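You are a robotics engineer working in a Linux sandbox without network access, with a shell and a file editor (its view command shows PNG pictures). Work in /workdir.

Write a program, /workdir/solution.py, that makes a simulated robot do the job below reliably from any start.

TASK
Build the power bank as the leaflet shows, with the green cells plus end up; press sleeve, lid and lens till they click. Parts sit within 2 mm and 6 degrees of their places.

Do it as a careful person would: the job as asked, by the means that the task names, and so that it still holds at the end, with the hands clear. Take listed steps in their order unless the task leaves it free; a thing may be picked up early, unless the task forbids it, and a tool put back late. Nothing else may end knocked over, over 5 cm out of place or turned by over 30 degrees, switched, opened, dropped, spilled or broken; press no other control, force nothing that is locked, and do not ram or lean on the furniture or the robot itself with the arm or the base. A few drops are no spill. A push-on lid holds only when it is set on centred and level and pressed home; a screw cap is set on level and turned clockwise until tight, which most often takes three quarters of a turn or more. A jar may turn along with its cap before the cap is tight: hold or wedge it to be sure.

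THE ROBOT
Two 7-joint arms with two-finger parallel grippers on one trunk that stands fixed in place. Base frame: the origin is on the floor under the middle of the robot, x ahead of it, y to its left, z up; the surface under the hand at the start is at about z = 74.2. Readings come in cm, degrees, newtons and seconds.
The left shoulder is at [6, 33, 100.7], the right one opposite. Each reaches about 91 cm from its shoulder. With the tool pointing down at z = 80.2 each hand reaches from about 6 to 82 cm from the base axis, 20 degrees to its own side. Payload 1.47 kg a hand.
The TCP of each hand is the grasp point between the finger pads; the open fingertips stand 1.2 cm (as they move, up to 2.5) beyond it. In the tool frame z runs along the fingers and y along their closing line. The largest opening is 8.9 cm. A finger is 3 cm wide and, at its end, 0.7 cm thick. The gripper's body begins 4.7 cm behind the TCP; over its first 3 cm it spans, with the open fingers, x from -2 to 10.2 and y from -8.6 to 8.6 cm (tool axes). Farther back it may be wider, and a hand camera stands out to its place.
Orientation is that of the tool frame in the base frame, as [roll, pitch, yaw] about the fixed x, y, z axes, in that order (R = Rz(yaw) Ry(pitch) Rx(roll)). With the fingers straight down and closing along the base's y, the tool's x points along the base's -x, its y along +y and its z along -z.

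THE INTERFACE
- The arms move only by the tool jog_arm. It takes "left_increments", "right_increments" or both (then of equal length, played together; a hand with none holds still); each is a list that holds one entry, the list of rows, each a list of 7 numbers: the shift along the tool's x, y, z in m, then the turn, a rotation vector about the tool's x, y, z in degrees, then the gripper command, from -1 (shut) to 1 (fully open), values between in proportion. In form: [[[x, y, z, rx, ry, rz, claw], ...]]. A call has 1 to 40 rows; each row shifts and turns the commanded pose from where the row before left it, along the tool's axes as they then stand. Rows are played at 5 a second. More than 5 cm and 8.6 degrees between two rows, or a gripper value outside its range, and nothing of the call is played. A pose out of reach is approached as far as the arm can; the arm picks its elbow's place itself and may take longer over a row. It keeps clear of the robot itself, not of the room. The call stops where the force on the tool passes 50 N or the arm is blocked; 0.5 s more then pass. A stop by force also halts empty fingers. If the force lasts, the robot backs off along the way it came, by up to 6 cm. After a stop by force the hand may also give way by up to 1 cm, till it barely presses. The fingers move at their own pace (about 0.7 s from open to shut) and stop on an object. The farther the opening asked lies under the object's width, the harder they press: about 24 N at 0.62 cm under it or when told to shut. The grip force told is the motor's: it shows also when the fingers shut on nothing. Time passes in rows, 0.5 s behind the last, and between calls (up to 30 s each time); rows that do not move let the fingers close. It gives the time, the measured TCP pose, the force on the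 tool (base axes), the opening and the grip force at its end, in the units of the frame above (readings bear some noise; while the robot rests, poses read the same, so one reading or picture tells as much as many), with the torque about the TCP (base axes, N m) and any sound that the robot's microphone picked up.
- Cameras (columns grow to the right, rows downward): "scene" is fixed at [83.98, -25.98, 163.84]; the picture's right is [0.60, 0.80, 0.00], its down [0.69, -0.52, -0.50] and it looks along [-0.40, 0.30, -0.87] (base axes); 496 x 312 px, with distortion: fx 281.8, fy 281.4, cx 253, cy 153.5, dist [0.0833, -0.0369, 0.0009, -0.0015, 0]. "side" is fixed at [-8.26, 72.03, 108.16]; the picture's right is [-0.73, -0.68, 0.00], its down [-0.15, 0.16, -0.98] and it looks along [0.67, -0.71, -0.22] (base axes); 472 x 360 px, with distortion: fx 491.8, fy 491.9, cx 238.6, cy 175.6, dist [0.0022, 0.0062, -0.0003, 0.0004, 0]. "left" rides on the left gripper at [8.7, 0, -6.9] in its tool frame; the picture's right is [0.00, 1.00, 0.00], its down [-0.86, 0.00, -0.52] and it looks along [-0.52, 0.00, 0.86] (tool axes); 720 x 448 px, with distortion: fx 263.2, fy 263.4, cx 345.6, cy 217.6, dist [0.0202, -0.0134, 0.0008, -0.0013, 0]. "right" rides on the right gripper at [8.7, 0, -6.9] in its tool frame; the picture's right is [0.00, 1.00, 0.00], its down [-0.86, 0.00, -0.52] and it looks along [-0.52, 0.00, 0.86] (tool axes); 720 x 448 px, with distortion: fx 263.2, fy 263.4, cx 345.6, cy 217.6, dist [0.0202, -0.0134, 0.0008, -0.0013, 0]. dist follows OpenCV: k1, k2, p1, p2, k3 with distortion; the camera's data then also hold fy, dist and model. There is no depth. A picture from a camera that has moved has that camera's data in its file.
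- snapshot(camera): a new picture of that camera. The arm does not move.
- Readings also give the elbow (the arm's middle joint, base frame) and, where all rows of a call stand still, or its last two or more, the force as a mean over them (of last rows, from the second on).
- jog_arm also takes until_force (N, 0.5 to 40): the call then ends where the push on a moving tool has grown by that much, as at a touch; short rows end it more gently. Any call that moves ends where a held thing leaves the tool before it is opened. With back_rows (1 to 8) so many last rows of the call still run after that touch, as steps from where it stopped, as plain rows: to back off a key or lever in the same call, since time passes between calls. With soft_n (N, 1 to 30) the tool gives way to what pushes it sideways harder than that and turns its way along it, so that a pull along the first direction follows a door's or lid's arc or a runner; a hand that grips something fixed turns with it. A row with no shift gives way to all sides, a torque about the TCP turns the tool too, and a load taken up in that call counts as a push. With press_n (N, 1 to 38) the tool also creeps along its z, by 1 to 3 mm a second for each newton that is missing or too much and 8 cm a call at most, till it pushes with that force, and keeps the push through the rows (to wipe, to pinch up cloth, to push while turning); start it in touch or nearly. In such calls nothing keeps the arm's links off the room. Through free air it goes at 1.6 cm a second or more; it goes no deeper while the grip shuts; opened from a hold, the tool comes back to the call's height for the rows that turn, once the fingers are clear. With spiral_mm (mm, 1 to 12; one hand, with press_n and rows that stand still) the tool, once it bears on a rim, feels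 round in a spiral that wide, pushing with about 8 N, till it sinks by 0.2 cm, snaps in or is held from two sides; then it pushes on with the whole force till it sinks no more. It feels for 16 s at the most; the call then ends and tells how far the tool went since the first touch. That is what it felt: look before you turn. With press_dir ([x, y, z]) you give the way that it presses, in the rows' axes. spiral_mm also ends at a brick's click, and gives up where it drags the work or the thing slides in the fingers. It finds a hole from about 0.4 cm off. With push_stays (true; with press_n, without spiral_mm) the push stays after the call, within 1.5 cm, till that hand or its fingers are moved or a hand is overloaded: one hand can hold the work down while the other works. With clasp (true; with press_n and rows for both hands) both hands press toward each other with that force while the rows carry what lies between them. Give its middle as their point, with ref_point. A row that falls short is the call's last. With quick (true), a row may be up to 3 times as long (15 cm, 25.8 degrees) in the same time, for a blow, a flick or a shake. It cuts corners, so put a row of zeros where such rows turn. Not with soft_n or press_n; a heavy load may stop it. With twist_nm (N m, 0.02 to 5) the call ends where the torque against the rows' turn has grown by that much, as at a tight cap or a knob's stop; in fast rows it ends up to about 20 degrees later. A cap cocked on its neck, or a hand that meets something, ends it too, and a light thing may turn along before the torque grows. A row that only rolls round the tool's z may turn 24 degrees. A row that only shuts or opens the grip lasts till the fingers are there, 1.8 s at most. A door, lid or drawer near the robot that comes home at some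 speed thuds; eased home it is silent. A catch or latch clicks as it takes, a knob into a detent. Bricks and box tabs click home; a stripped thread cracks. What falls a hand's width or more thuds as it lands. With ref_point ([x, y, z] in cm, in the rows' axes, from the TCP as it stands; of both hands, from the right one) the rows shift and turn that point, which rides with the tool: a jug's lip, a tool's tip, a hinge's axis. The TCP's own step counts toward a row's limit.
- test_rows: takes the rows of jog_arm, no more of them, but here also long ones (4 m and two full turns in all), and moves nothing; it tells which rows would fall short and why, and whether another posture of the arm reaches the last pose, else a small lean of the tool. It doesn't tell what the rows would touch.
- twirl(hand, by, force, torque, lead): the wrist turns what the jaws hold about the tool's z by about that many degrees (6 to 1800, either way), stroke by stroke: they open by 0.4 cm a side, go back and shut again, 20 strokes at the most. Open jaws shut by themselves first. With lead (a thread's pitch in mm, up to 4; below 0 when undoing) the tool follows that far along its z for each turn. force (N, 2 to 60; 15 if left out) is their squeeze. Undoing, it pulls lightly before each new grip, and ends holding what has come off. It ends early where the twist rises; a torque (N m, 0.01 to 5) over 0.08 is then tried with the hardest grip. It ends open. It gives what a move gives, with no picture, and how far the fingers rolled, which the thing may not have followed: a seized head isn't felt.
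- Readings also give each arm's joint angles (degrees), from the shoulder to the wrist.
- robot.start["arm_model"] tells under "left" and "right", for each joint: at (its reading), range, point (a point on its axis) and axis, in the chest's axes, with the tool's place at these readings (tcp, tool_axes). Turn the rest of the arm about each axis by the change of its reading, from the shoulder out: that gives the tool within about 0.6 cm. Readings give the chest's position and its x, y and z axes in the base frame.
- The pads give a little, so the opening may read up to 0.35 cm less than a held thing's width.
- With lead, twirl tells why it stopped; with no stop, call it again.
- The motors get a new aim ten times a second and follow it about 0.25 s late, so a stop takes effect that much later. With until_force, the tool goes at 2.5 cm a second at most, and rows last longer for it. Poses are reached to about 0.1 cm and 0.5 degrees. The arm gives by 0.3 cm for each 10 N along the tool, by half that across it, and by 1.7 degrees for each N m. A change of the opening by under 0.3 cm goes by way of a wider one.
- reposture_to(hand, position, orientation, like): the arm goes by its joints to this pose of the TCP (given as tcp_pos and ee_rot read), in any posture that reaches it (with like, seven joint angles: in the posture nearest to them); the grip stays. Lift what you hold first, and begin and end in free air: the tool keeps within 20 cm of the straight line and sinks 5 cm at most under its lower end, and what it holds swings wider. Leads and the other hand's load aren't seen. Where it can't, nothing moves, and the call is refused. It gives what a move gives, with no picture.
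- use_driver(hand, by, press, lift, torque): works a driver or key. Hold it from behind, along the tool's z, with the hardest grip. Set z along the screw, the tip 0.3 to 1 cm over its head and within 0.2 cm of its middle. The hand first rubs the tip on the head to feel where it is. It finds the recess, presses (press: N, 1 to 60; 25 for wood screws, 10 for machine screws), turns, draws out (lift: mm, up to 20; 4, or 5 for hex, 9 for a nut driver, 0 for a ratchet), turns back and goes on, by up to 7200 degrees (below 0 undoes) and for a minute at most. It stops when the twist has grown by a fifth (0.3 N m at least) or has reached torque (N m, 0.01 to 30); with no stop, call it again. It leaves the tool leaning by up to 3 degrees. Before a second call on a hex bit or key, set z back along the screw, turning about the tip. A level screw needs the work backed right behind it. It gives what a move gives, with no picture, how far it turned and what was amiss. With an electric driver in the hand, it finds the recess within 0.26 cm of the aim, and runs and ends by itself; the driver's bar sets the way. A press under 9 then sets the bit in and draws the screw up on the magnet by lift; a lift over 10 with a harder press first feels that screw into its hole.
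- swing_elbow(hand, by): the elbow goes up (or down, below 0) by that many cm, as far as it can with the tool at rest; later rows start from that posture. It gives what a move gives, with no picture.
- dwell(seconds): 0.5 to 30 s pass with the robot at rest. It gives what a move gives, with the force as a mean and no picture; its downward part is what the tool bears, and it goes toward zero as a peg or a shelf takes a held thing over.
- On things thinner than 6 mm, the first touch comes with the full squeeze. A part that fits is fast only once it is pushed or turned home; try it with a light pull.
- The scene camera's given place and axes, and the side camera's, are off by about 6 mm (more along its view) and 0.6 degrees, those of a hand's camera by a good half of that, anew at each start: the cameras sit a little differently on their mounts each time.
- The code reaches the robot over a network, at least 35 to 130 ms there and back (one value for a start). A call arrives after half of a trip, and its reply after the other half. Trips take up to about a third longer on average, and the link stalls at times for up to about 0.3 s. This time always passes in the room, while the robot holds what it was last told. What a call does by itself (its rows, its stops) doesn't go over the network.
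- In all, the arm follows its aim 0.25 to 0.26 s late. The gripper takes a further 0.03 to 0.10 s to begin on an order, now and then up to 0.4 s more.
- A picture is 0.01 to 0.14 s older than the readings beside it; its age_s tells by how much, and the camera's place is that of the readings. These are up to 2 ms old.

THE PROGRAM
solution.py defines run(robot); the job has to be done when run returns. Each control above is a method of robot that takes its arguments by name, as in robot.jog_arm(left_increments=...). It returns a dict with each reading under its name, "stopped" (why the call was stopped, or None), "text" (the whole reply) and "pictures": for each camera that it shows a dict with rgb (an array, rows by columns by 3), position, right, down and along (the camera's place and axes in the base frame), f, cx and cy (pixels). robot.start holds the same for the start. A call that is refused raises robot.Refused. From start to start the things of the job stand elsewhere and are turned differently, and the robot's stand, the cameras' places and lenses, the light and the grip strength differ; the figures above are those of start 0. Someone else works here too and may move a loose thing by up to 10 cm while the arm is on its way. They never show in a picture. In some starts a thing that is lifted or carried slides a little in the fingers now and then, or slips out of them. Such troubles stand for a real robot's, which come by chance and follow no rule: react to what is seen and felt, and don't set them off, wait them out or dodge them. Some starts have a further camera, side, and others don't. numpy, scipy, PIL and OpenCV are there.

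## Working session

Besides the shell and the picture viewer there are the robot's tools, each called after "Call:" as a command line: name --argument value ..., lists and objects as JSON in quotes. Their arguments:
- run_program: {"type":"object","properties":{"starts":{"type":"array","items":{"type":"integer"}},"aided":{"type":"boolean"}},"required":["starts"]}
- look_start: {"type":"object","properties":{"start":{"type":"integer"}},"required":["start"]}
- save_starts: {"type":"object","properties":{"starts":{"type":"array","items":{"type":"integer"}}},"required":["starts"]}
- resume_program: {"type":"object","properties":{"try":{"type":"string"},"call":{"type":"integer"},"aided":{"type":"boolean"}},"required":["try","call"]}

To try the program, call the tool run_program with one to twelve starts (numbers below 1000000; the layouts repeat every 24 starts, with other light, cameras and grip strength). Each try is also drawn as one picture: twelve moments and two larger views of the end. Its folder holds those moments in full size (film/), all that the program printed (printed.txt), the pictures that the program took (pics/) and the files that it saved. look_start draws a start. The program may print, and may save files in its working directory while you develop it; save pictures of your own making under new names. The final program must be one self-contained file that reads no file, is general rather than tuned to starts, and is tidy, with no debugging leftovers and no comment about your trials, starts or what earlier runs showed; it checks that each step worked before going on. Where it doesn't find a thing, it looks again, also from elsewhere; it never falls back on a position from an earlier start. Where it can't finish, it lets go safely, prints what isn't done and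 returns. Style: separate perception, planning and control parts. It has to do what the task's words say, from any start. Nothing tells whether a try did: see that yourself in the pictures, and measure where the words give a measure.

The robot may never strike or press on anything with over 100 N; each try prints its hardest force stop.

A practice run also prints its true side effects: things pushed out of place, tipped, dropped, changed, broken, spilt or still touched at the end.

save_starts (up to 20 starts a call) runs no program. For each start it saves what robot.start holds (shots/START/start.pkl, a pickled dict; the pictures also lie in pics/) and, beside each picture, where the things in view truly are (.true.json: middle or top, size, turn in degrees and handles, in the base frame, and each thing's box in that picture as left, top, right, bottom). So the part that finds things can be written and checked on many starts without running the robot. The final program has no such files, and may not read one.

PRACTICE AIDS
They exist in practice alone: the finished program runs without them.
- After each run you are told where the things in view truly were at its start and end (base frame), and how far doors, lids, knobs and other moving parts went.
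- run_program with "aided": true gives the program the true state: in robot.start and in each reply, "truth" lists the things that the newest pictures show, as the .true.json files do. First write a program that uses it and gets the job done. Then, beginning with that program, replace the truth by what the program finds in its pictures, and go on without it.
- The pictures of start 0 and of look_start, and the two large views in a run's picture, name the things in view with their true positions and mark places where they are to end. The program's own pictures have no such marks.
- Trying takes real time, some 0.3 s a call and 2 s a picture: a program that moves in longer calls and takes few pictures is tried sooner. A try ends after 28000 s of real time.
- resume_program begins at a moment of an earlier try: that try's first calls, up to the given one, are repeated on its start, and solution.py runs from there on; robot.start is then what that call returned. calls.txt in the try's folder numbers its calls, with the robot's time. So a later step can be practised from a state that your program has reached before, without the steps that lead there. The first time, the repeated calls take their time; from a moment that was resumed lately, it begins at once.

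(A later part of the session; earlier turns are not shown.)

```bash
cd /workdir && cat src/f_find.py
```

```text
@dataclass(eq=False)
class Thing:
    """A part at its pose, how well the pictures bore that out, and those still true to it."""
    shape: Shape
    pose: np.ndarray
    quality: float = 0.0
    views: list = field(default_factory=list)

    @property
    def middle(self):
        return place(self.pose, self.shape.middle)

    @property
    def cloud(self):
        return place(self.pose, self.shape.cloud)

    @property
    def hull(self):
        return place(self.pose, self.shape.hull)


def settled(shape, pose):
    """The pose set square, and onto the mat if it nearly lies on it; None if it leans."""
    up, face = pose[2, :3], shape.face_up(pose)
    if face @ up < np.cos(np.radians(7)):
        return None
    square = pose.copy()
    square[:3, :3] = pose[:3, :3] @ Rotation.align_vectors(up, face)[0].as_matrix()
    square = shift(*(place(pose, shape.middle) - place(square, shape.middle))) @ square
    lift = place(square, shape.hull)[:, 2].min() - GROUND
    ground = 0 if lift > -0.12 else BARE_TABLE - GROUND
    return shift(z=ground - lift) @ square if lift < 0.25 else square


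def judge(shape, pose, views, edges):
    """One figure for how well both the colours and the edges bear out a pose."""
    return np.sqrt(Palette(shape, pose, views).verdict(pose) * edges)


def fit(shape, pose, views):
    """The thing as it best matches the views, from a pose that is a few mm off."""
    pose, edges = match_edges(shape, match_colours(shape, pose, views, FREE), views, FREE)
    square = settled(shape, pose)
    if square is not None:
        square, square_edges = match_edges(shape, square, views, LEVEL)
        if square_edges > edges - 0.04:
            pose, edges = square, square_edges
    return Thing(shape, pose, judge(shape, pose, views, edges), views)


def remeasure(thing, views):
    """The thing as fresh views show it. Unless it has slid, its earlier views still count."""
    seen = follow(thing, views)
    if seen.quality < 0.6:
        seen = max(seen, follow(follow(thing, views, np.multiply(LEVEL, (3, 3, 1, 1, 1, 2))), views),
                   key=lambda found: found.quality)
    plain = abs(thing.hull[:, 2].min() - GROUND) < 0.08 and \
        thing.shape.face_up(thing.pose) @ thing.pose[2, :3] > np.cos(np.radians(1))
    if not plain and thing.views and np.linalg.norm(seen.middle - thing.middle) < 0.5:
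        seen = fit(thing.shape, thing.pose, views + thing.views[:4])
    return replace(seen, pose=untwisted(seen.pose, thing.pose)) if thing.shape.round else seen


def follow(thing, views, spread=LEVEL):
    """The thing as new views show it, if it has at most slid a little."""
    pose = match_colours(thing.shape, thing.pose, views, spread)
    pose, edges = match_edges(thing.shape, pose, views, spread, expected=thing.pose)
    return Thing(thing.shape, pose, judge(thing.shape, pose, views, edges), views)


def refuted(thing, view, shown=0.3, matching=0.25):
    """Whether a view shows so much of a thing's place, and next to none of its colours there."""
    palette = Palette(thing.shape, thing.pose, [view])
    hits, tries = (row[0] for row in palette.tally(thing.pose[None]))
    return tries.sum() > shown * palette.most and hits[1:-1].sum() < matching * tries[1:-1].sum()


def search(shape, volume, views, count, hints=(), taken=()):
    """Up to so many things of one shape, the best first. `hints` are poses worth a look."""
    rough = []
    for pose in [*hints, *volume.candidates(shape, 30 // len(shape.rests) + 2 * count)]:
        near = best_views(shape, pose, views, 5)
        if len(near) > 1:
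            pose = match_colours(shape, pose, near, np.multiply(FREE, 1.5), rounds=3)
            rough.append(Thing(shape, pose, Palette(shape, pose, near).verdict(pose)))
    found, tries = [], 7 + 3 * count
    for guess in sorted(rough, key=lambda thing: -thing.quality):
        sure = [thing for thing in found if thing.quality > 0.75]
        if tries and len(sure) < count and not overlap(guess, [*sure, *taken]):
            found.append(fit(shape, guess.pose, best_views(shape, guess.pose, views, 6)))
            tries -= 1
    kept = []
    for thing in sorted(found, key=lambda thing: -thing.quality):
        if thing.quality > 0.5 and not overlap(thing, [*kept, *taken]):
            kept.append(thing)
    return kept[:count]


def overlap(thing, others):
    """Whether a thing would share its room with any of some others."""
    for other in others:
        shape = other.shape
        core = np.r_[shape.half, shape.height / 2] * (0.8 if shape.round else 1)
        inside = np.abs(place(inverse(other.pose), thing.cloud) - shape.middle) < core
        if inside.all(1).mean() > 0.06 or np.linalg.norm(thing.middle - other.middle) < 1.2:
            return True
    return False


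def mark_shown(shape, pose, views):
    """Over 0 as far as the views show the white triangle on the front, under 0 as they don't."""
    patch = np.array([(0, 0, 0), (0.15, 0, 0), (-0.15, 0, 0), (0, 0, 0.15), (0, 0, -0.15)])
    points = place(pose, shape.mark + np.vstack([patch, patch + 1.7 * X, patch - 1.7 * X]))
    total = 0.0
    for view in views:
        sight = view.eye - points[0]
        pixels, facing = view.project(points), unit(sight) @ -pose[:3, 1]
        if facing > 0.2 and view.sees(pixels).all() and view.shows(points).all():
            red = sample(view.rgb, pixels)[:, 0].reshape(3, -1).mean(1) * view.gain[0] + 10
            total += np.clip(np.log(red[0] / red[1:].max()) - 0.35, -0.35, 0.35) * \
                facing * 900 / (sight @ sight)
    return total


def face_front(thing, views):
    """Turns the pose round if the mark is on its back. Returns how sure that is."""
    turned = thing.pose @ turn(Z, 180)
    lead = mark_shown(thing.shape, thing.pose, views) - mark_shown(thing.shape, turned, views)
    if lead < 0:
        thing.pose = turned
    return abs(lead)


def print_lead(pose, views):
    """Over 0 if the cell's print runs up to the pose's top end, where its plus sign belongs."""
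    angles, levels = np.radians(np.arange(0, 360, 6)), np.arange(0.45, 6.1, 0.1)
    outward = np.c_[np.cos(angles), np.sin(angles), 0 * angles]
    points = place(pose, 0.9 * outward[:, None] + np.outer(levels, Z))
    sums, weights = np.zeros((3, len(angles))), np.full(len(angles), 0.05)
    for view in views:
        pixels, sight = view.project(points), view.eye - place(pose, CELL.middle)
        light = np.log(sample(view.rgb, pixels)[..., 1] + 8.0)
        low, mid, high = light[:, :7].mean(1), light[:, 10:-10].mean(1), light[:, -7:].mean(1)
        steps = np.array([low - high, low - mid, high - mid])
        steps -= (np.roll(steps, 4, 1) + np.roll(steps, -4, 1)) / 2
        clear = view.sees(pixels) & view.shows(points.reshape(-1, 3)).reshape(light.shape)
        facing = ndimage.minimum_filter1d(
            ramp(outward @ (unit(sight) @ pose[:3, :3]), 0.05, 0.8) * clear.all(1), 9, mode="wrap")
        weight = facing ** 2 * (25 / np.linalg.norm(sight)) ** 4
        sums, weights = sums + weight * steps, weights + weight
    across, from_low, from_high = ndimage.uniform_filter1d(sums / weights, 3, mode="wrap")
    return np.minimum(across, from_low).max() - np.minimum(-across, from_high).max()


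def plus_up(cell, views):
    """Turns the pose over if the cell's plus end is its bottom. Returns how sure that is."""
    lead = print_lead(cell.pose, views)
    if lead < (-0.05 if cell.pose[2, 2] > 0.95 else 0):
        cell.pose = cell.pose @ shift(z=CELL.height) @ turn(X, 180)
    return abs(lead)


def seen_in_hand(shape, expected, view):
    """Where a held part lies in the tool frame, and how well the view bears that out.

    The pads leave it free only to slide between them; a small shift counts as none in depth.
    """
    start = view.tool @ expected
    loose, tight = (0.4, 0.04, 0.4, 0.5, 6, 1), (0.15, 0.04, 0.04, 0.5, 0.7, 1)
    pose = match_colours(shape, start, [view], loose, view.tool)
    pose, edges = match_edges(shape, pose, [view], loose, view.tool, start)
    near, near_edges = match_edges(shape, pose, [view], tight, view.tool, start)
    if near_edges > edges - 0.04:
        pose, edges = near, near_edges
    return inverse(view.tool) @ pose, judge(shape, pose, [view], edges)
```

```bash
cd /workdir && cat src/g_scene.py
```

```text
class Scene:
    """What lies where: the loose parts, the bank as far as it is built, and all the rest."""

    def __init__(self):
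        self.loose, self.built, self.racks, self.doubtful = [], {}, [], []
        self.mat, self.leaflet, self.pack, self.clutter = None, None, None, np.zeros((0, 3))

    @property
    def things(self):
        return [*self.racks, *self.built.values(), *self.loose]

    @property
    def foot(self):
        return self.built[STEPS[0]]

    def missing(self):
        """The shapes of which fewer are known than the bank needs."""
        known = [thing.shape for thing in self.things]
        needed = [step.shape for step in STEPS]
        return [shape for shape in dict.fromkeys(needed) if known.count(shape) < needed.count(shape)]

    def seat(self, step):
        """Where a step's part belongs, as told by the part that it rests on."""
        guide = self.guide(step)
        origin = STEPS[1].seat[2] * Z if guide.shape is CELL_PACK else next(
            done.seat for done, thing in self.built.items() if thing is guide)
        return guide.pose @ shift(*np.subtract(step.seat, origin))

    def guide(self, step):
        if step.shape is CAP:
            return self.pack
        shape = {CELL: FOOT, BOARD: CAP, SLEEVE: CAP, LID: SLEEVE, LENS: LID}[step.shape]
        return next(thing for thing in self.built.values() if thing.shape is shape)

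    def add(self, step, thing):
        self.loose = [other for other in self.loose if other is not thing]
        self.built[step] = thing
        self.pack = Thing(CELL_PACK, self.foot.pose @ shift(z=STEPS[1].seat[2]))

    def move_bank(self, change):
        for thing in [*self.built.values(), self.pack]:
            thing.pose = change @ thing.pose

    def screened(self, thing, views):
        """The views, knowing of what can hide a thing; not of what only holds or encloses it."""
        blinds = [other for other in self.things if other is not thing]
        if thing.shape is not CELL and thing not in self.loose:
            order = [step.shape for step in STEPS]
            rank = order.index(CELL if thing.shape is CELL_PACK else thing.shape)
            blinds = [other for other in blinds if other not in self.built.values()
                      or order.index(other.shape) > rank
                      or other.shape is FOOT and thing.shape is CELL_PACK]
        return [view.behind(blinds) for view in views]

    def lying_on(self, thing):
        """The loose part, if any, that lies on this one."""
        for other in self.loose:
            over = place(inverse(thing.pose), other.cloud)
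            if other is not thing and other.hull[:, 2].min() > thing.hull[:, 2].min() - 0.3 and \
                    (np.abs(over[:, :2]) < thing.shape.half).all(1).mean() > 0.08 and \
                    thing.pose[2, 2] > 0.9 and other.middle[2] > thing.middle[2] + 0.2:
                return other
        return None

    def gone(self, view, near, held=None):
        """A loose part near a point that the view should show and does not, if there is one."""
        for thing in self.loose:
            if thing is not held and np.linalg.norm(thing.middle - near) < 18 and \
                    refuted(thing, self.screened(thing, [view])[0], 0.7, 0.06):
                return thing
        return None

    def read(self, views):
        """Finds everything anew."""
        volume = Volume(views)
        if self.mat is None:
            self.mat = volume.mat()
            self.leaflet = find_leaflet(views, self.mat[1, 0])
        earlier, self.loose, self.doubtful = self.things, [], []
        self.racks = [follow(replace(rack, pose=standing(*rack.pose[:2, 3], GROUND, yaw_of(rack.pose))),
                             rack.views) for rack in search(RACK, volume, views, 1)]
        if self.built:
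            self.find_bank(volume, views)
        for shape in (BOARD, FOOT, SLEEVE, CAP, LID, LENS, CELL):
            steps = [step for step in STEPS if step.shape is shape and step not in self.built]
            hints = [thing.pose for thing in earlier if thing.shape is shape]
            if shape is CELL:
                hints += [rack.pose @ shift(x, y, 0.5) for rack in self.racks for x, y in RACK_HOLES]
            if self.built:
                hints += [self.foot.pose @ shift(*step.seat) for step in steps]
            behind = [view.behind(self.things) for view in views]
            taken = [thing for thing in self.built.values() if thing.shape is shape]
            taken += self.racks * (shape is not CELL)
            for thing in search(shape, volume, behind, len(steps), hints, taken) if steps else []:
                if not orient(thing, behind) or thing.quality < 0.68 or tilt_of(thing.pose) > 3:
                    self.doubtful.append(thing)
                self.loose.append(thing)
        self.find_clutter(views)

    def find_bank(self, volume, views):
        """Follows the bank to where it now stands, and strikes off what has come out of it."""
        steps = sorted(self.built, key=lambda step: step.shape is not SLEEVE)
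        mark = np.add(steps[0].seat, steps[0].shape.mark)
        shape = Shape("bank", [prism.moved(*step.seat) for step in steps
                               for prism in step.shape.prisms], mark)
        found = search(shape, volume, views, 1, [self.foot.pose])
        if not found:
            self.built = {}
            return
        face_front(found[0], views)
        self.move_bank(found[0].pose @ inverse(self.foot.pose))
        for step in sorted(self.built, key=STEPS.index)[:0:-1]:
            thing = self.built[step]
            near = best_views(thing.shape, thing.pose, self.screened(thing, views), 6)
            if follow(thing, near, SEATED).quality < 0.4:
                del self.built[step]
            elif step.shape is not CELL:
                break

    def find_clutter(self, views):
        """Points in the things that are no parts: where neither mat nor table shows.

        What lies about is taken to be no higher than it is wide.
        """
        volume = Volume([view.without(self.things) for view in views])
        points = grid(*volume.axes)
        mat, white = volume.votes("mat"), volume.votes("white")
        inside = np.minimum(points[..., :2] - self.mat[0], self.mat[1] - points[..., :2])
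        solid = (mat < 0.15) & (mat + white < 0.3)
        solid[..., :5] |= ((inside.min(-1) > 0.7) & (mat < 0.1) & (volume.count > 1))[..., :1]
        solid &= (volume.count > 1) & (inside[..., 0] > -2)
        solid &= np.cumsum(~solid, axis=2) < 4
        solid = ndimage.binary_opening(solid, np.ones((2, 2, 1), bool))
        across = ndimage.maximum_filter(ndimage.distance_transform_edt(solid[..., 4]), 13)
        solid &= points[..., 2] < GROUND + np.maximum(1.8 * volume.CELL * across, 1.5)[..., None]
        self.clutter = points[solid]
        for rack, (x, y) in itertools.product(self.racks, RACK_HOLES):
            cell = Thing(CELL, rack.pose @ shift(x, y, 0.5))
            if rusty(cell, views):
                self.clutter = np.vstack([self.clutter, place(cell.pose, CELL.skin)])


def rusty(cell, views):
    """Whether the brown ring on a rusty cell's top shows where this cell would end."""
    ring = place(cell.pose, CELL.height * Z + 0.55 * np.array([X, Y, -X, -Y]))
    brown = [COLOURS.index("yellow"), COLOURS.index("orange")]
    rates = [view.rates[view.lookup(ring)][:, brown].sum(1)
             for view in best_views(CELL, cell.pose, views, 6)]
    return not rates or np.mean(rates) > 8


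def find_leaflet(views, beyond):
    """The middle of the leaflet's lower edge: the darkest thin line of its length behind the mat."""
    xs, ys = beyond + np.arange(-4, 14, 0.1), np.arange(-45, 45, 0.5)
    points = grid(xs, ys, [BARE_TABLE])[:, :, 0]
    total, weights = np.zeros((2, len(xs), len(ys)))
    for view in views:
        pixels = view.project(points)
        light = np.log(sample(view.rgb, pixels)[..., 1] + 8.0)
        dark = np.minimum(np.roll(light, 6, 0), np.roll(light, -6, 0)) - light
        weight = ndimage.minimum_filter1d(view.sees(pixels), 13, 0) * \
            (30 / np.linalg.norm(points - view.eye, axis=-1)) ** 4
        total, weights = total + weight * np.clip(dark, -0.05, 0.15), weights + weight
    dark = np.float32(total / (weights + 0.02))
    dark[xs < beyond + 0.9] = 0.03
    found = []
    for yaw in np.arange(-10, 10.1, 0.5):
        slant = -ys * np.tan(np.radians(yaw))
        pixels = np.indices(dark.shape)[::-1].transpose(1, 2, 0) + np.outer(slant / 0.1, [0, 1])
        score = ndimage.uniform_filter1d(sample(dark, pixels), int(LEAFLET_WIDTH / 0.5), 1)
        i, j = np.unravel_index(score.argmax(), score.shape)
        found.append((score[i, j], xs[i] + slant[j] - 0.4, ys[j], BARE_TABLE, yaw))
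    return standing(*max(found)[1:])


def orient(thing, views):
    """Tells a part's front from its back, or a cell's plus end. False if that is in doubt."""
    if thing.shape is CELL:
        return plus_up(thing, views) > 0.06 or thing.pose[2, 2] > 0.95
    return thing.shape.mark is None or face_front(thing, views) > 0.1
```

```bash
cd /workdir && cat src/h_plan.py
```

```text
# ======================================================================================
# Planning
# ======================================================================================

SIDES = {"right": -1, "left": 1}
PARKS = {"right": pointing_down(38, -24, 104, -30), "left": pointing_down(38, 40, 104, 30)}
SWEEP = [(38, -4, -20, 15), (46, -2, -130, -15), (58, -4, -230, -20), (64, -6, -310, 0),
         (46, -18, -270, -15), (52, -22, -200, -15), (62, -20, -140, 0), (64, -26, -20, 0),
         (50, -26, -80, -10), (37, -21, -25, 0)]
SURVEY = [("right", pointing_down(x, y, 96, yaw, pitch)) for x, y, yaw, pitch in SWEEP] + \
    [("left", pointing_down(x, 7 - y, 96, -yaw, pitch)) for x, y, yaw, pitch in SWEEP]
GRIP_LEVELS = {FOOT: 1.9, CELL: 5.2, CAP: 0.15, BOARD: 0.75, SLEEVE: 4.8, LID: 0.35, LENS: 0.7}
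PITCHES = (0, 12, -12, 25, -25, 35, -35, 45, -45, 55, -55)
BUILDING_SITE = np.array([50.0, 0.0])
FACING_ROBOT = -90


class Kinematics:
    """One arm's joints, solved for postures in which the elbow does not stand out sideways."""

    def __init__(self, model, chest):
        self.rest = np.array(model["at"], float)
        self.limits = np.array(model["range"], float) + [4, -4]
        self.limits[3, 0] = 32
        self.points = place(chest, model["point"])
        self.axes = unit(model["axis"]) @ chest[:3, :3].T
        self.tool = chest @ shift(*model["tcp"])
        self.tool[:3, :3] = chest[:3, :3] @ Rotation.from_matrix(
            np.transpose(model["tool_axes"])).as_matrix()

    def forward(self, joints):
        """The tool's pose, and a point and the direction of each joint's axis."""
        turns = Rotation.from_rotvec(self.axes * np.radians(joints - self.rest)[:, None])
        rotation, offset, points, axes = np.eye(3), np.zeros(3), [], []
        for point, axis, turned in zip(self.points, self.axes, turns.as_matrix()):
            points.append(rotation @ point + offset)
            axes.append(rotation @ axis)
            offset = offset + rotation @ (point - turned @ point)
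            rotation = rotation @ turned
        moved = shift(*offset)
        moved[:3, :3] = rotation
        return moved @ self.tool, np.array(points), np.array(axes)

    def solve(self, goal):
        """Joint angles for a tool pose, or None where the arm does not reach it."""
        wrist = goal[:3, 3] - 22 * goal[:3, 2] - self.points[0]
        if np.linalg.norm(wrist) > 76:
            return None
        bearing = np.degrees(np.arctan2(wrist[1], wrist[0]))
        joints = np.array([bearing * self.axes[0, 2], 20, 0, 100, 0, 70, 0.0])
        seen = self.forward(joints)[0][:3, :3].T @ goal[:3, :3]
        roll = np.degrees(np.arctan2(seen[1, 0] - seen[0, 1], seen[0, 0] + seen[1, 1]))
        joints[6] = roll * (self.axes[6] @ self.tool[:3, 2])
        for round_ in range(40):
            tool, points, axes = self.forward(joints)
            error = np.r_[(goal[:3, 3] - tool[:3, 3]) / 30,
                          Rotation.from_matrix(goal[:3, :3] @ tool[:3, :3].T).as_rotvec()]
            if round_ > 8 and np.linalg.norm(error) < 1e-3:
                joints[6] = wrap(joints[6])
                within = (joints > self.limits[:, 0]) & (joints < self.limits[:, 1])
                return joints if within.all() else None
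            jacobian = np.r_[np.cross(axes, tool[:3, 3] - points).T / 30, axes.T]
            undo = jacobian.T @ np.linalg.inv(jacobian @ jacobian.T + 1e-4 * np.eye(6))
            back = ramp(joints[1], 5, -25)
            calm = -np.radians(joints) * [back, 0, 1 - back, 0, 0.15, 0, 0] * (round_ < 12)
            change = undo @ (error - jacobian @ calm) + calm
            joints += np.degrees(change) * min(1, 0.5 / max(np.abs(change).max(), 1e-9))
        return None


@functools.lru_cache(maxsize=200)
def finger_points(*openings):
    return np.vstack([piece for opening in openings for piece in finger_pieces(opening)])


class Room:
    """The heights of all that stands on the table, and how far a hand keeps clear of it."""

    CELL, CORNERS = 0.125, np.array([(22, -70), (104, 62)])
    MARGINS = (0.125, 0.25, 0.375, 0.5, 0.75, 1.0, 1.5)
    BODY = np.vstack([PALM, HAND_BACK])

    def __init__(self, scene, without=()):
        xs, ys = (np.arange(low, high, self.CELL) for low, high in self.CORNERS.T)
        heights = np.zeros((len(xs), len(ys)), np.float32)
        np.maximum.at(heights, self.index(scene.clutter), scene.clutter[:, 2])
        heights = cv2.dilate(heights, np.ones((3, 3), np.uint8))
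        for thing in scene.things:
            if thing not in without:
                skin = place(thing.pose, thing.shape.skin)
                np.maximum.at(heights, self.index(skin), skin[:, 2])
        self.cruise = np.clip(heights.max(), GROUND + 7.8, GROUND + 11) + 3
        behind, along = (np.add.outer(xs * row[0], ys * row[1] + row[3], dtype=np.float32)
                         for row in inverse(scene.leaflet)[:2])
        slope = np.clip(behind * np.tan(np.radians(LEAFLET_LEAN)) + 1, 0, LEAFLET_HEIGHT)
        leaflet = (behind > 0) & (np.abs(along) < LEAFLET_WIDTH / 2 + 1)
        heights = np.maximum(heights, np.float32(leaflet * (GROUND + slope)))
        self.wall = scene.mat[0, 1] - 22
        heights[:, ys > WORKSPACE[1, 1]] = WORKSPACE[1, 2]
        heights[:, ys < self.wall] = 2 * GROUND
        self.layers = np.stack([
            cv2.dilate(heights, cv2.getStructuringElement(
                cv2.MORPH_ELLIPSE, (2 * round(margin / self.CELL) + 1,) * 2)) + margin / 2
            for margin in self.MARGINS], -1)
        self.space = cv2.distanceTransform(np.uint8(heights == 0), cv2.DIST_L2, 5) * self.CELL

    def index(self, points):
        inside = np.clip(points[..., :2], self.CORNERS[0], self.CORNERS[1] - self.CELL)
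        return tuple(np.moveaxis(np.rint((inside - self.CORNERS[0]) / self.CELL).astype(int), -1, 0))

    def clearance(self, points):
        return (0, *self.MARGINS)[(self.layers[self.index(points)] <= points[:, 2:]).all(0).sum()]

    def crowding(self, tool, fingers):
        """A cost for the hand's nearness to things, on its way down to a pose; infinite at touch."""
        fingers, body = place(tool, fingers), place(tool, self.BODY)
        if tool[2, 2] > -0.4 or fingers[:, 2].min() < GROUND - 0.1 or body[:, 2].min() < GROUND + 1.2:
            return np.inf
        gap = min(self.clearance(fingers), self.clearance(body) - 0.5, 1)
        return 10 * (1 - gap) ** 3 if gap > 0 else np.inf

    def raised(self, tool, points):
        """The tool pose lifted till the hand, and these points in its frame, pass over all things."""
        lowest = place(tool, np.vstack([points, self.BODY]))[:, 2].min()
        return shift(z=max(self.cruise - lowest, 0)) @ tool


@dataclass(frozen=True, eq=False)
class Grasp:
    """A way to hold a part: the tool's pose in the part's frame, and the fingers' openings.

    Only a `square` grasp, straight from the part's top, is fit for building it in.
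    """
    tool: np.ndarray
    width: float
    opening: float
    square: bool
    cost: float

    @property
    def fingers(self):
        return finger_points(round(self.width, 1), round(self.opening, 1))

    def squared(self, in_hand):
        """A part's pose in the tool frame once the pads have closed on it."""
        return motion(step_of(in_hand @ self.tool) * [1, 0, 1, 0, 1, 0]) @ inverse(self.tool)

    def load(self, shape):
        """The fingers and the part between them, as points in the tool frame."""
        return np.vstack([self.fingers, place(inverse(self.tool), shape.cloud[::5])])


def grasps(thing):
    """The ways in which a part can be held as it lies, regardless of what is around it."""
    shape, face = thing.shape, thing.shape.face_up(thing.pose)
    spins = range(0, 360, 15 if shape.round else 90)
    sides = [(np.eye(4), spins, PITCHES if face[2] > 0.9 else (0,))]
    if shape.round and abs(face[2]) < 0.9:
        along = np.eye(4)
        along[:3, :3] = np.transpose([Z, np.cross(face, Z), face])
        sides.append((along, (0, 180), PITCHES))
    elif face[2] < 0.9:
        sides.append((upon(face), spins, PITCHES))
    for side, spins, pitches in sides:
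        for spin in spins:
            yield from grasps_across(shape, side @ turn(Z, spin), pitches)


def grasps_across(shape, frame, pitches):
    """Grasps from the top of a frame that close along its y."""
    points = place(inverse(frame), shape.cloud if shape.round else shape.skin)
    bottom, top = points[:, 2].min(), points[:, 2].max()
    upright = frame[2, 2] > 0.9
    level = GRIP_LEVELS[shape] if upright else max(bottom + 0.3, top - 3.2)
    gripped = points[points[:, 2] > level + 0.2, :2]
    (x, y), width = (gripped.max(0) + gripped.min(0)) / 2, np.ptp(gripped[:, 1])
    if shape.round:
        y, width = 0, 2 * shape.half[0]
    openings = [1.6] if width < 1 else [min(width + 1.2 + 0.04 * width, WIDE), width + 0.7]
    offsets = np.multiply(frame[2, 0], (1.5, 0, -1.5)) if shape is CELL and not upright else [0]
    wide = width > 2 * shape.half.min() + 0.3
    for pitch, (tight, opening), (rank, offset) in itertools.product(
            pitches, enumerate(openings), enumerate(offsets)):
        corner = max(level - 1, 0.15) if upright and pitch else level
        tool = frame @ pointing_down(x + offset - 0.6 * np.sign(pitch), y, corner, 0, pitch) @ \
            shift(-PAD * np.sign(pitch), 0, -fingertip(width))
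        if width + 0.6 < opening <= WIDE:
            yield Grasp(tool, width, opening, bool(upright and not pitch),
                        2 * tight + 2 * wide + rank / 2 + abs(pitch) / 15)


@dataclass
class Move:
    """Which arm takes which part, how, and to which pose: into the bank, if it has a step."""
    cost: float
    side: str
    thing: Thing
    grasp: Grasp
    goal: np.ndarray
    step: Step = None


class Planner:
    """Chooses grasps, places and ways. It shuns tool poses at which something went wrong."""

    def __init__(self, scene, arms):
        self.scene, self.arms, self.shunned, self.rooms = scene, arms, [], {}

    def room(self, *without):
        """The room as it is without some things; the latest few are kept."""
        key = (self.scene.clutter.tobytes(),
               *(thing.pose.round(1).tobytes() for thing in self.scene.things if thing not in without))
        room = self.rooms.pop(key, None) or Room(self.scene, without)
        self.rooms = dict([*self.rooms.items(), (key, room)][-4:])
        return room

    def strain(self, side, room, *tools):
        """A cost for the postures that some tool poses ask of an arm; infinite out of its reach."""
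        cost = 0.0
        for tool in tools:
            joints = self.arms[side].solve(tool)
            if joints is None or SIDES[side] * tool[1, 3] < -18:
                return np.inf
            _, points, axes = self.arms[side].forward(joints)
            if points[3, 1] - 13.5 * abs(axes[3, 1]) < room.wall + 1:
                return np.inf
            spare = np.minimum(joints - self.arms[side].limits[:, 0],
                               self.arms[side].limits[:, 1] - joints)
            cost = max(cost, 3 * ramp(spare.min(), 15, 0) + 0.15 * max(-SIDES[side] * tool[1, 3], 0))
        return cost + 15 * sum(side == other and apart(tools[0], pose) < 3
                               and angle_between(tools[0], pose) < 20 for other, pose in self.shunned)

    def picks(self, thing, room, wanted):
        """Cost, arm and grasp of the wanted ways to take a part; the most promising come first."""
        options = []
        for grasp in filter(wanted, grasps(thing)):
            tool = thing.pose @ grasp.tool
            options.append((grasp.cost + room.crowding(tool, grasp.fingers) + 2 * (1 + tool[2, 2]),
                            grasp, tool))
        for cost, grasp, tool in sorted(options, key=lambda option: option[0]):
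            for side in SIDES if cost < np.inf else ():
                strain = self.strain(side, room, tool, room.raised(tool, grasp.load(thing.shape)))
                if strain < np.inf:
                    yield cost + strain, side, grasp

    def effort(self, side, shape, grasp, goal, room):
        """The cost of bringing a held part down to a pose."""
        tool = goal @ grasp.tool
        cost = room.crowding(tool, grasp.fingers)
        if cost < np.inf:
            cost += self.strain(side, room, tool, room.raised(tool, grasp.load(shape)))
        return cost

    def direct(self, thing, step):
        """The best move that takes a part straight to its seat, if there is one."""
        around = self.room(thing)
        over = self.room(thing, *self.scene.built.values())
        seat, moves = self.scene.seat(step) @ shift(z=step.drop), []
        for cost, side, grasp in itertools.islice(
                self.picks(thing, around, lambda grasp: grasp.square), 14):
            spins = [0, 180] if step.shape is CAP else [0]
            if step.shape.round:
                spins = FACING_ROBOT - yaw_of(grasp.tool) + np.array([0, 25, -25, 50, -50, 90, -90])
            for rank, spin in enumerate(spins):
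                goal = seat @ turn(Z, spin)
                effort = self.effort(side, step.shape, grasp, goal, over)
                moves.append(Move(cost + effort + 0.3 * rank, side, thing, grasp, goal, step))
                if effort < 0.5:
                    break
            if cheapest(moves, 0.8):
                break
        return cheapest(moves)

    def sites(self, room, near, space):
        """Free places on the mat near a point, the best first; so much space round them is ample."""
        points = grid(*(np.arange(low + 5, high - 4) for low, high in self.scene.mat.T))
        reach = np.hypot(points[..., 0] - 6, np.abs(points[..., 1] - near[1]) + 33 - abs(near[1]))
        free = room.space[room.index(points)]
        worth = np.minimum(free, space) - 0.15 * np.linalg.norm(points - near, axis=-1) - \
            0.5 * np.maximum(reach - 65, 0)
        peaks = (worth == ndimage.maximum_filter(worth, 5)) & (free > space / 2)
        return points[peaks][np.argsort(-worth[peaks])[:6]]

    def placings(self, side, shape, grasp, rest, room, near, yaws):
        """Cost and pose of ways to set a held part down in a rest, at the first site that has any."""
        for site in self.sites(room, near, shape.half[0] + 6):
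            goals = [standing(*site, 0, yaw) @ rest for yaw in yaws]
            costs = [self.effort(side, shape, grasp, goal, room) + 0.01 * abs(yaw - yaws[0])
                     for goal, yaw in zip(goals, yaws)]
            for k in np.argsort(costs):
                if costs[k] < 6 and room.clearance(place(goals[k], shape.cloud)) > 1:
                    yield costs[k], goals[k]

    def aside(self, thing, upright, then=lambda moved: True, near=None, yaws=range(-180, 180, 30)):
        """A move that sets a part down on the mat, upright or as it lay, fit for what comes then."""
        shape, room = thing.shape, self.room(thing)
        rest = shape.resting(UPRIGHT if upright else inverse(upon(shape.face_up(thing.pose))))
        picks = self.picks(thing, room, lambda grasp: (rest @ grasp.tool)[2, 2] < -0.5)
        picks = sorted(itertools.islice(picks, 24),
                       key=lambda pick: pick[0] + 8 * (rest @ pick[2].tool)[2, 2])
        for cost, side, grasp in picks[:8]:
            where = BUILDING_SITE + [0, 12 * SIDES[side]] if near is None else near
            placings = self.placings(side, shape, grasp, rest, room, where, list(yaws))
            for effort, goal in itertools.islice(placings, 4 if upright else 12):
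                before, thing.pose = thing.pose, goal
                good, thing.pose = then(thing), before
                if good:
                    return Move(cost + effort, side, thing, grasp, goal)
        return None

    def towards(self, thing, step, depth):
        """The first of the moves that build a part in, setting it down so many times between."""
        if depth == 0:
            return self.direct(thing, step)
        return self.aside(thing, depth == 1 or tilt_of(thing.pose) < 30,
                          lambda moved: self.towards(moved, step, depth - 1))

    def advance(self, step):
        """The next move on the way to a step, or None if there is none."""
        things = [thing for thing in self.scene.loose if thing.shape is step.shape]
        free = sorted((thing for thing in things if not self.scene.lying_on(thing)),
                      key=lambda thing: apart(thing.pose, self.scene.foot.pose))
        for depth in range(3):
            move = None
            for thing in free:
                move = cheapest([move], 1.5) or cheapest([move, self.towards(thing, step, depth)])
            if move and move.cost > 9 and depth == 0:
                move = cheapest([move, self.aside(move.thing, True, lambda moved: (
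                    cheapest([self.direct(moved, step)], move.cost - 6)))])
            if move:
                return move
        hindrances = [(apart(thing.pose, other.pose), other) for thing in things
                      for other in self.scene.loose if other is not thing]
        for distance, other in sorted(hindrances, key=lambda pair: pair[0]):
            move = self.aside(other, True) if distance < 10 else None
            if move:
                return move
        return None

    def to_site(self, foot):
        """A move that stands the foot where both arms can work, facing the robot."""
        yaws = FACING_ROBOT + np.array([0, 15, -15, 30, -30])
        return self.aside(foot, True, near=BUILDING_SITE, yaws=yaws) or self.aside(foot, True)

    def refuge(self, side, thing, grasp, pose):
        """Where a hand can get rid of a part that it holds at some pose."""
        room, lying = self.room(thing), inverse(upon(thing.shape.face_up(pose)))
        for attitude in (UPRIGHT, lying):
            rest = thing.shape.resting(attitude)
            yaws = yaw_of(pose @ inverse(rest)) + np.arange(0, 360, 30)
            for _, goal in self.placings(side, thing.shape, grasp, rest, room,
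                                         BUILDING_SITE + [0, 12 * SIDES[side]], yaws):
                return goal
        return thing.pose

    def overlook(self, side, room, tool, points):
        """A tool pose high over another, drawn back so that the camera sees past a held part."""
        for back in (6.5, 4.5, 2.5):
            pose = room.raised(tool @ shift(-back), points)
            if room.crowding(pose, points) < 1 and self.arms[side].solve(pose) is not None:
                return pose
        return room.raised(tool, points)

    def viewpoints(self, point, yaws):
        """Arms and tool poses for close looks at a point, one for each yaw that can be had."""
        room, fingers = self.room(), finger_points(WIDE)
        for yaw in yaws:
            options = []
            for side, pitch, stray in itertools.product(SIDES, (10, -10, 30), (0, 25, -25)):
                tool = shift(*point) @ pointing_down(0, 0, 0, yaw + stray, pitch) @ shift(2, 0, -13)
                tool = room.raised(tool, fingers)
                options.append((abs(pitch - 10) / 20 + abs(stray) / 15 + room.crowding(tool, fingers)
                                + 0.1 * max(-SIDES[side] * point[1], 0), side, tool))
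            for cost, side, tool in sorted(options, key=lambda option: option[0]):
                if cost < 8 and self.strain(side, room, tool) < 5:
                    yield side, tool
                    break

    def route(self, side, start, goal, room, points):
        """The postures by which an arm gets to a tool pose; none if that is out of its reach.

        The arm goes by its joints; where the straight way passes too near something, it is
        lifted from the shoulder halfway.
        """
        arm, end = self.arms[side], self.arms[side].solve(goal)
        if end is None or room is None:
            return [end] * (end is not None)
        points, ways = np.vstack([points, Room.BODY])[::3], []
        for lift in (0, 7, 14, 21):
            middle = (start + end) / 2 - lift * np.eye(7)[1]
            path = np.r_[np.linspace(start, middle, 9)[2:], np.linspace(middle, end, 9)[1:-2]]
            ways.append((min(room.clearance(place(arm.forward(joints)[0], points) - Z / 2)
                             for joints in path), -lift, [middle, end][lift == 0:]))
            if ways[-1][0] > 1:
                break
        return max(ways, key=lambda way: way[:2])[2]


def cheapest(moves, limit=np.inf):
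    return min((move for move in moves if move and move.cost < limit),
               key=lambda move: move.cost, default=None)
```

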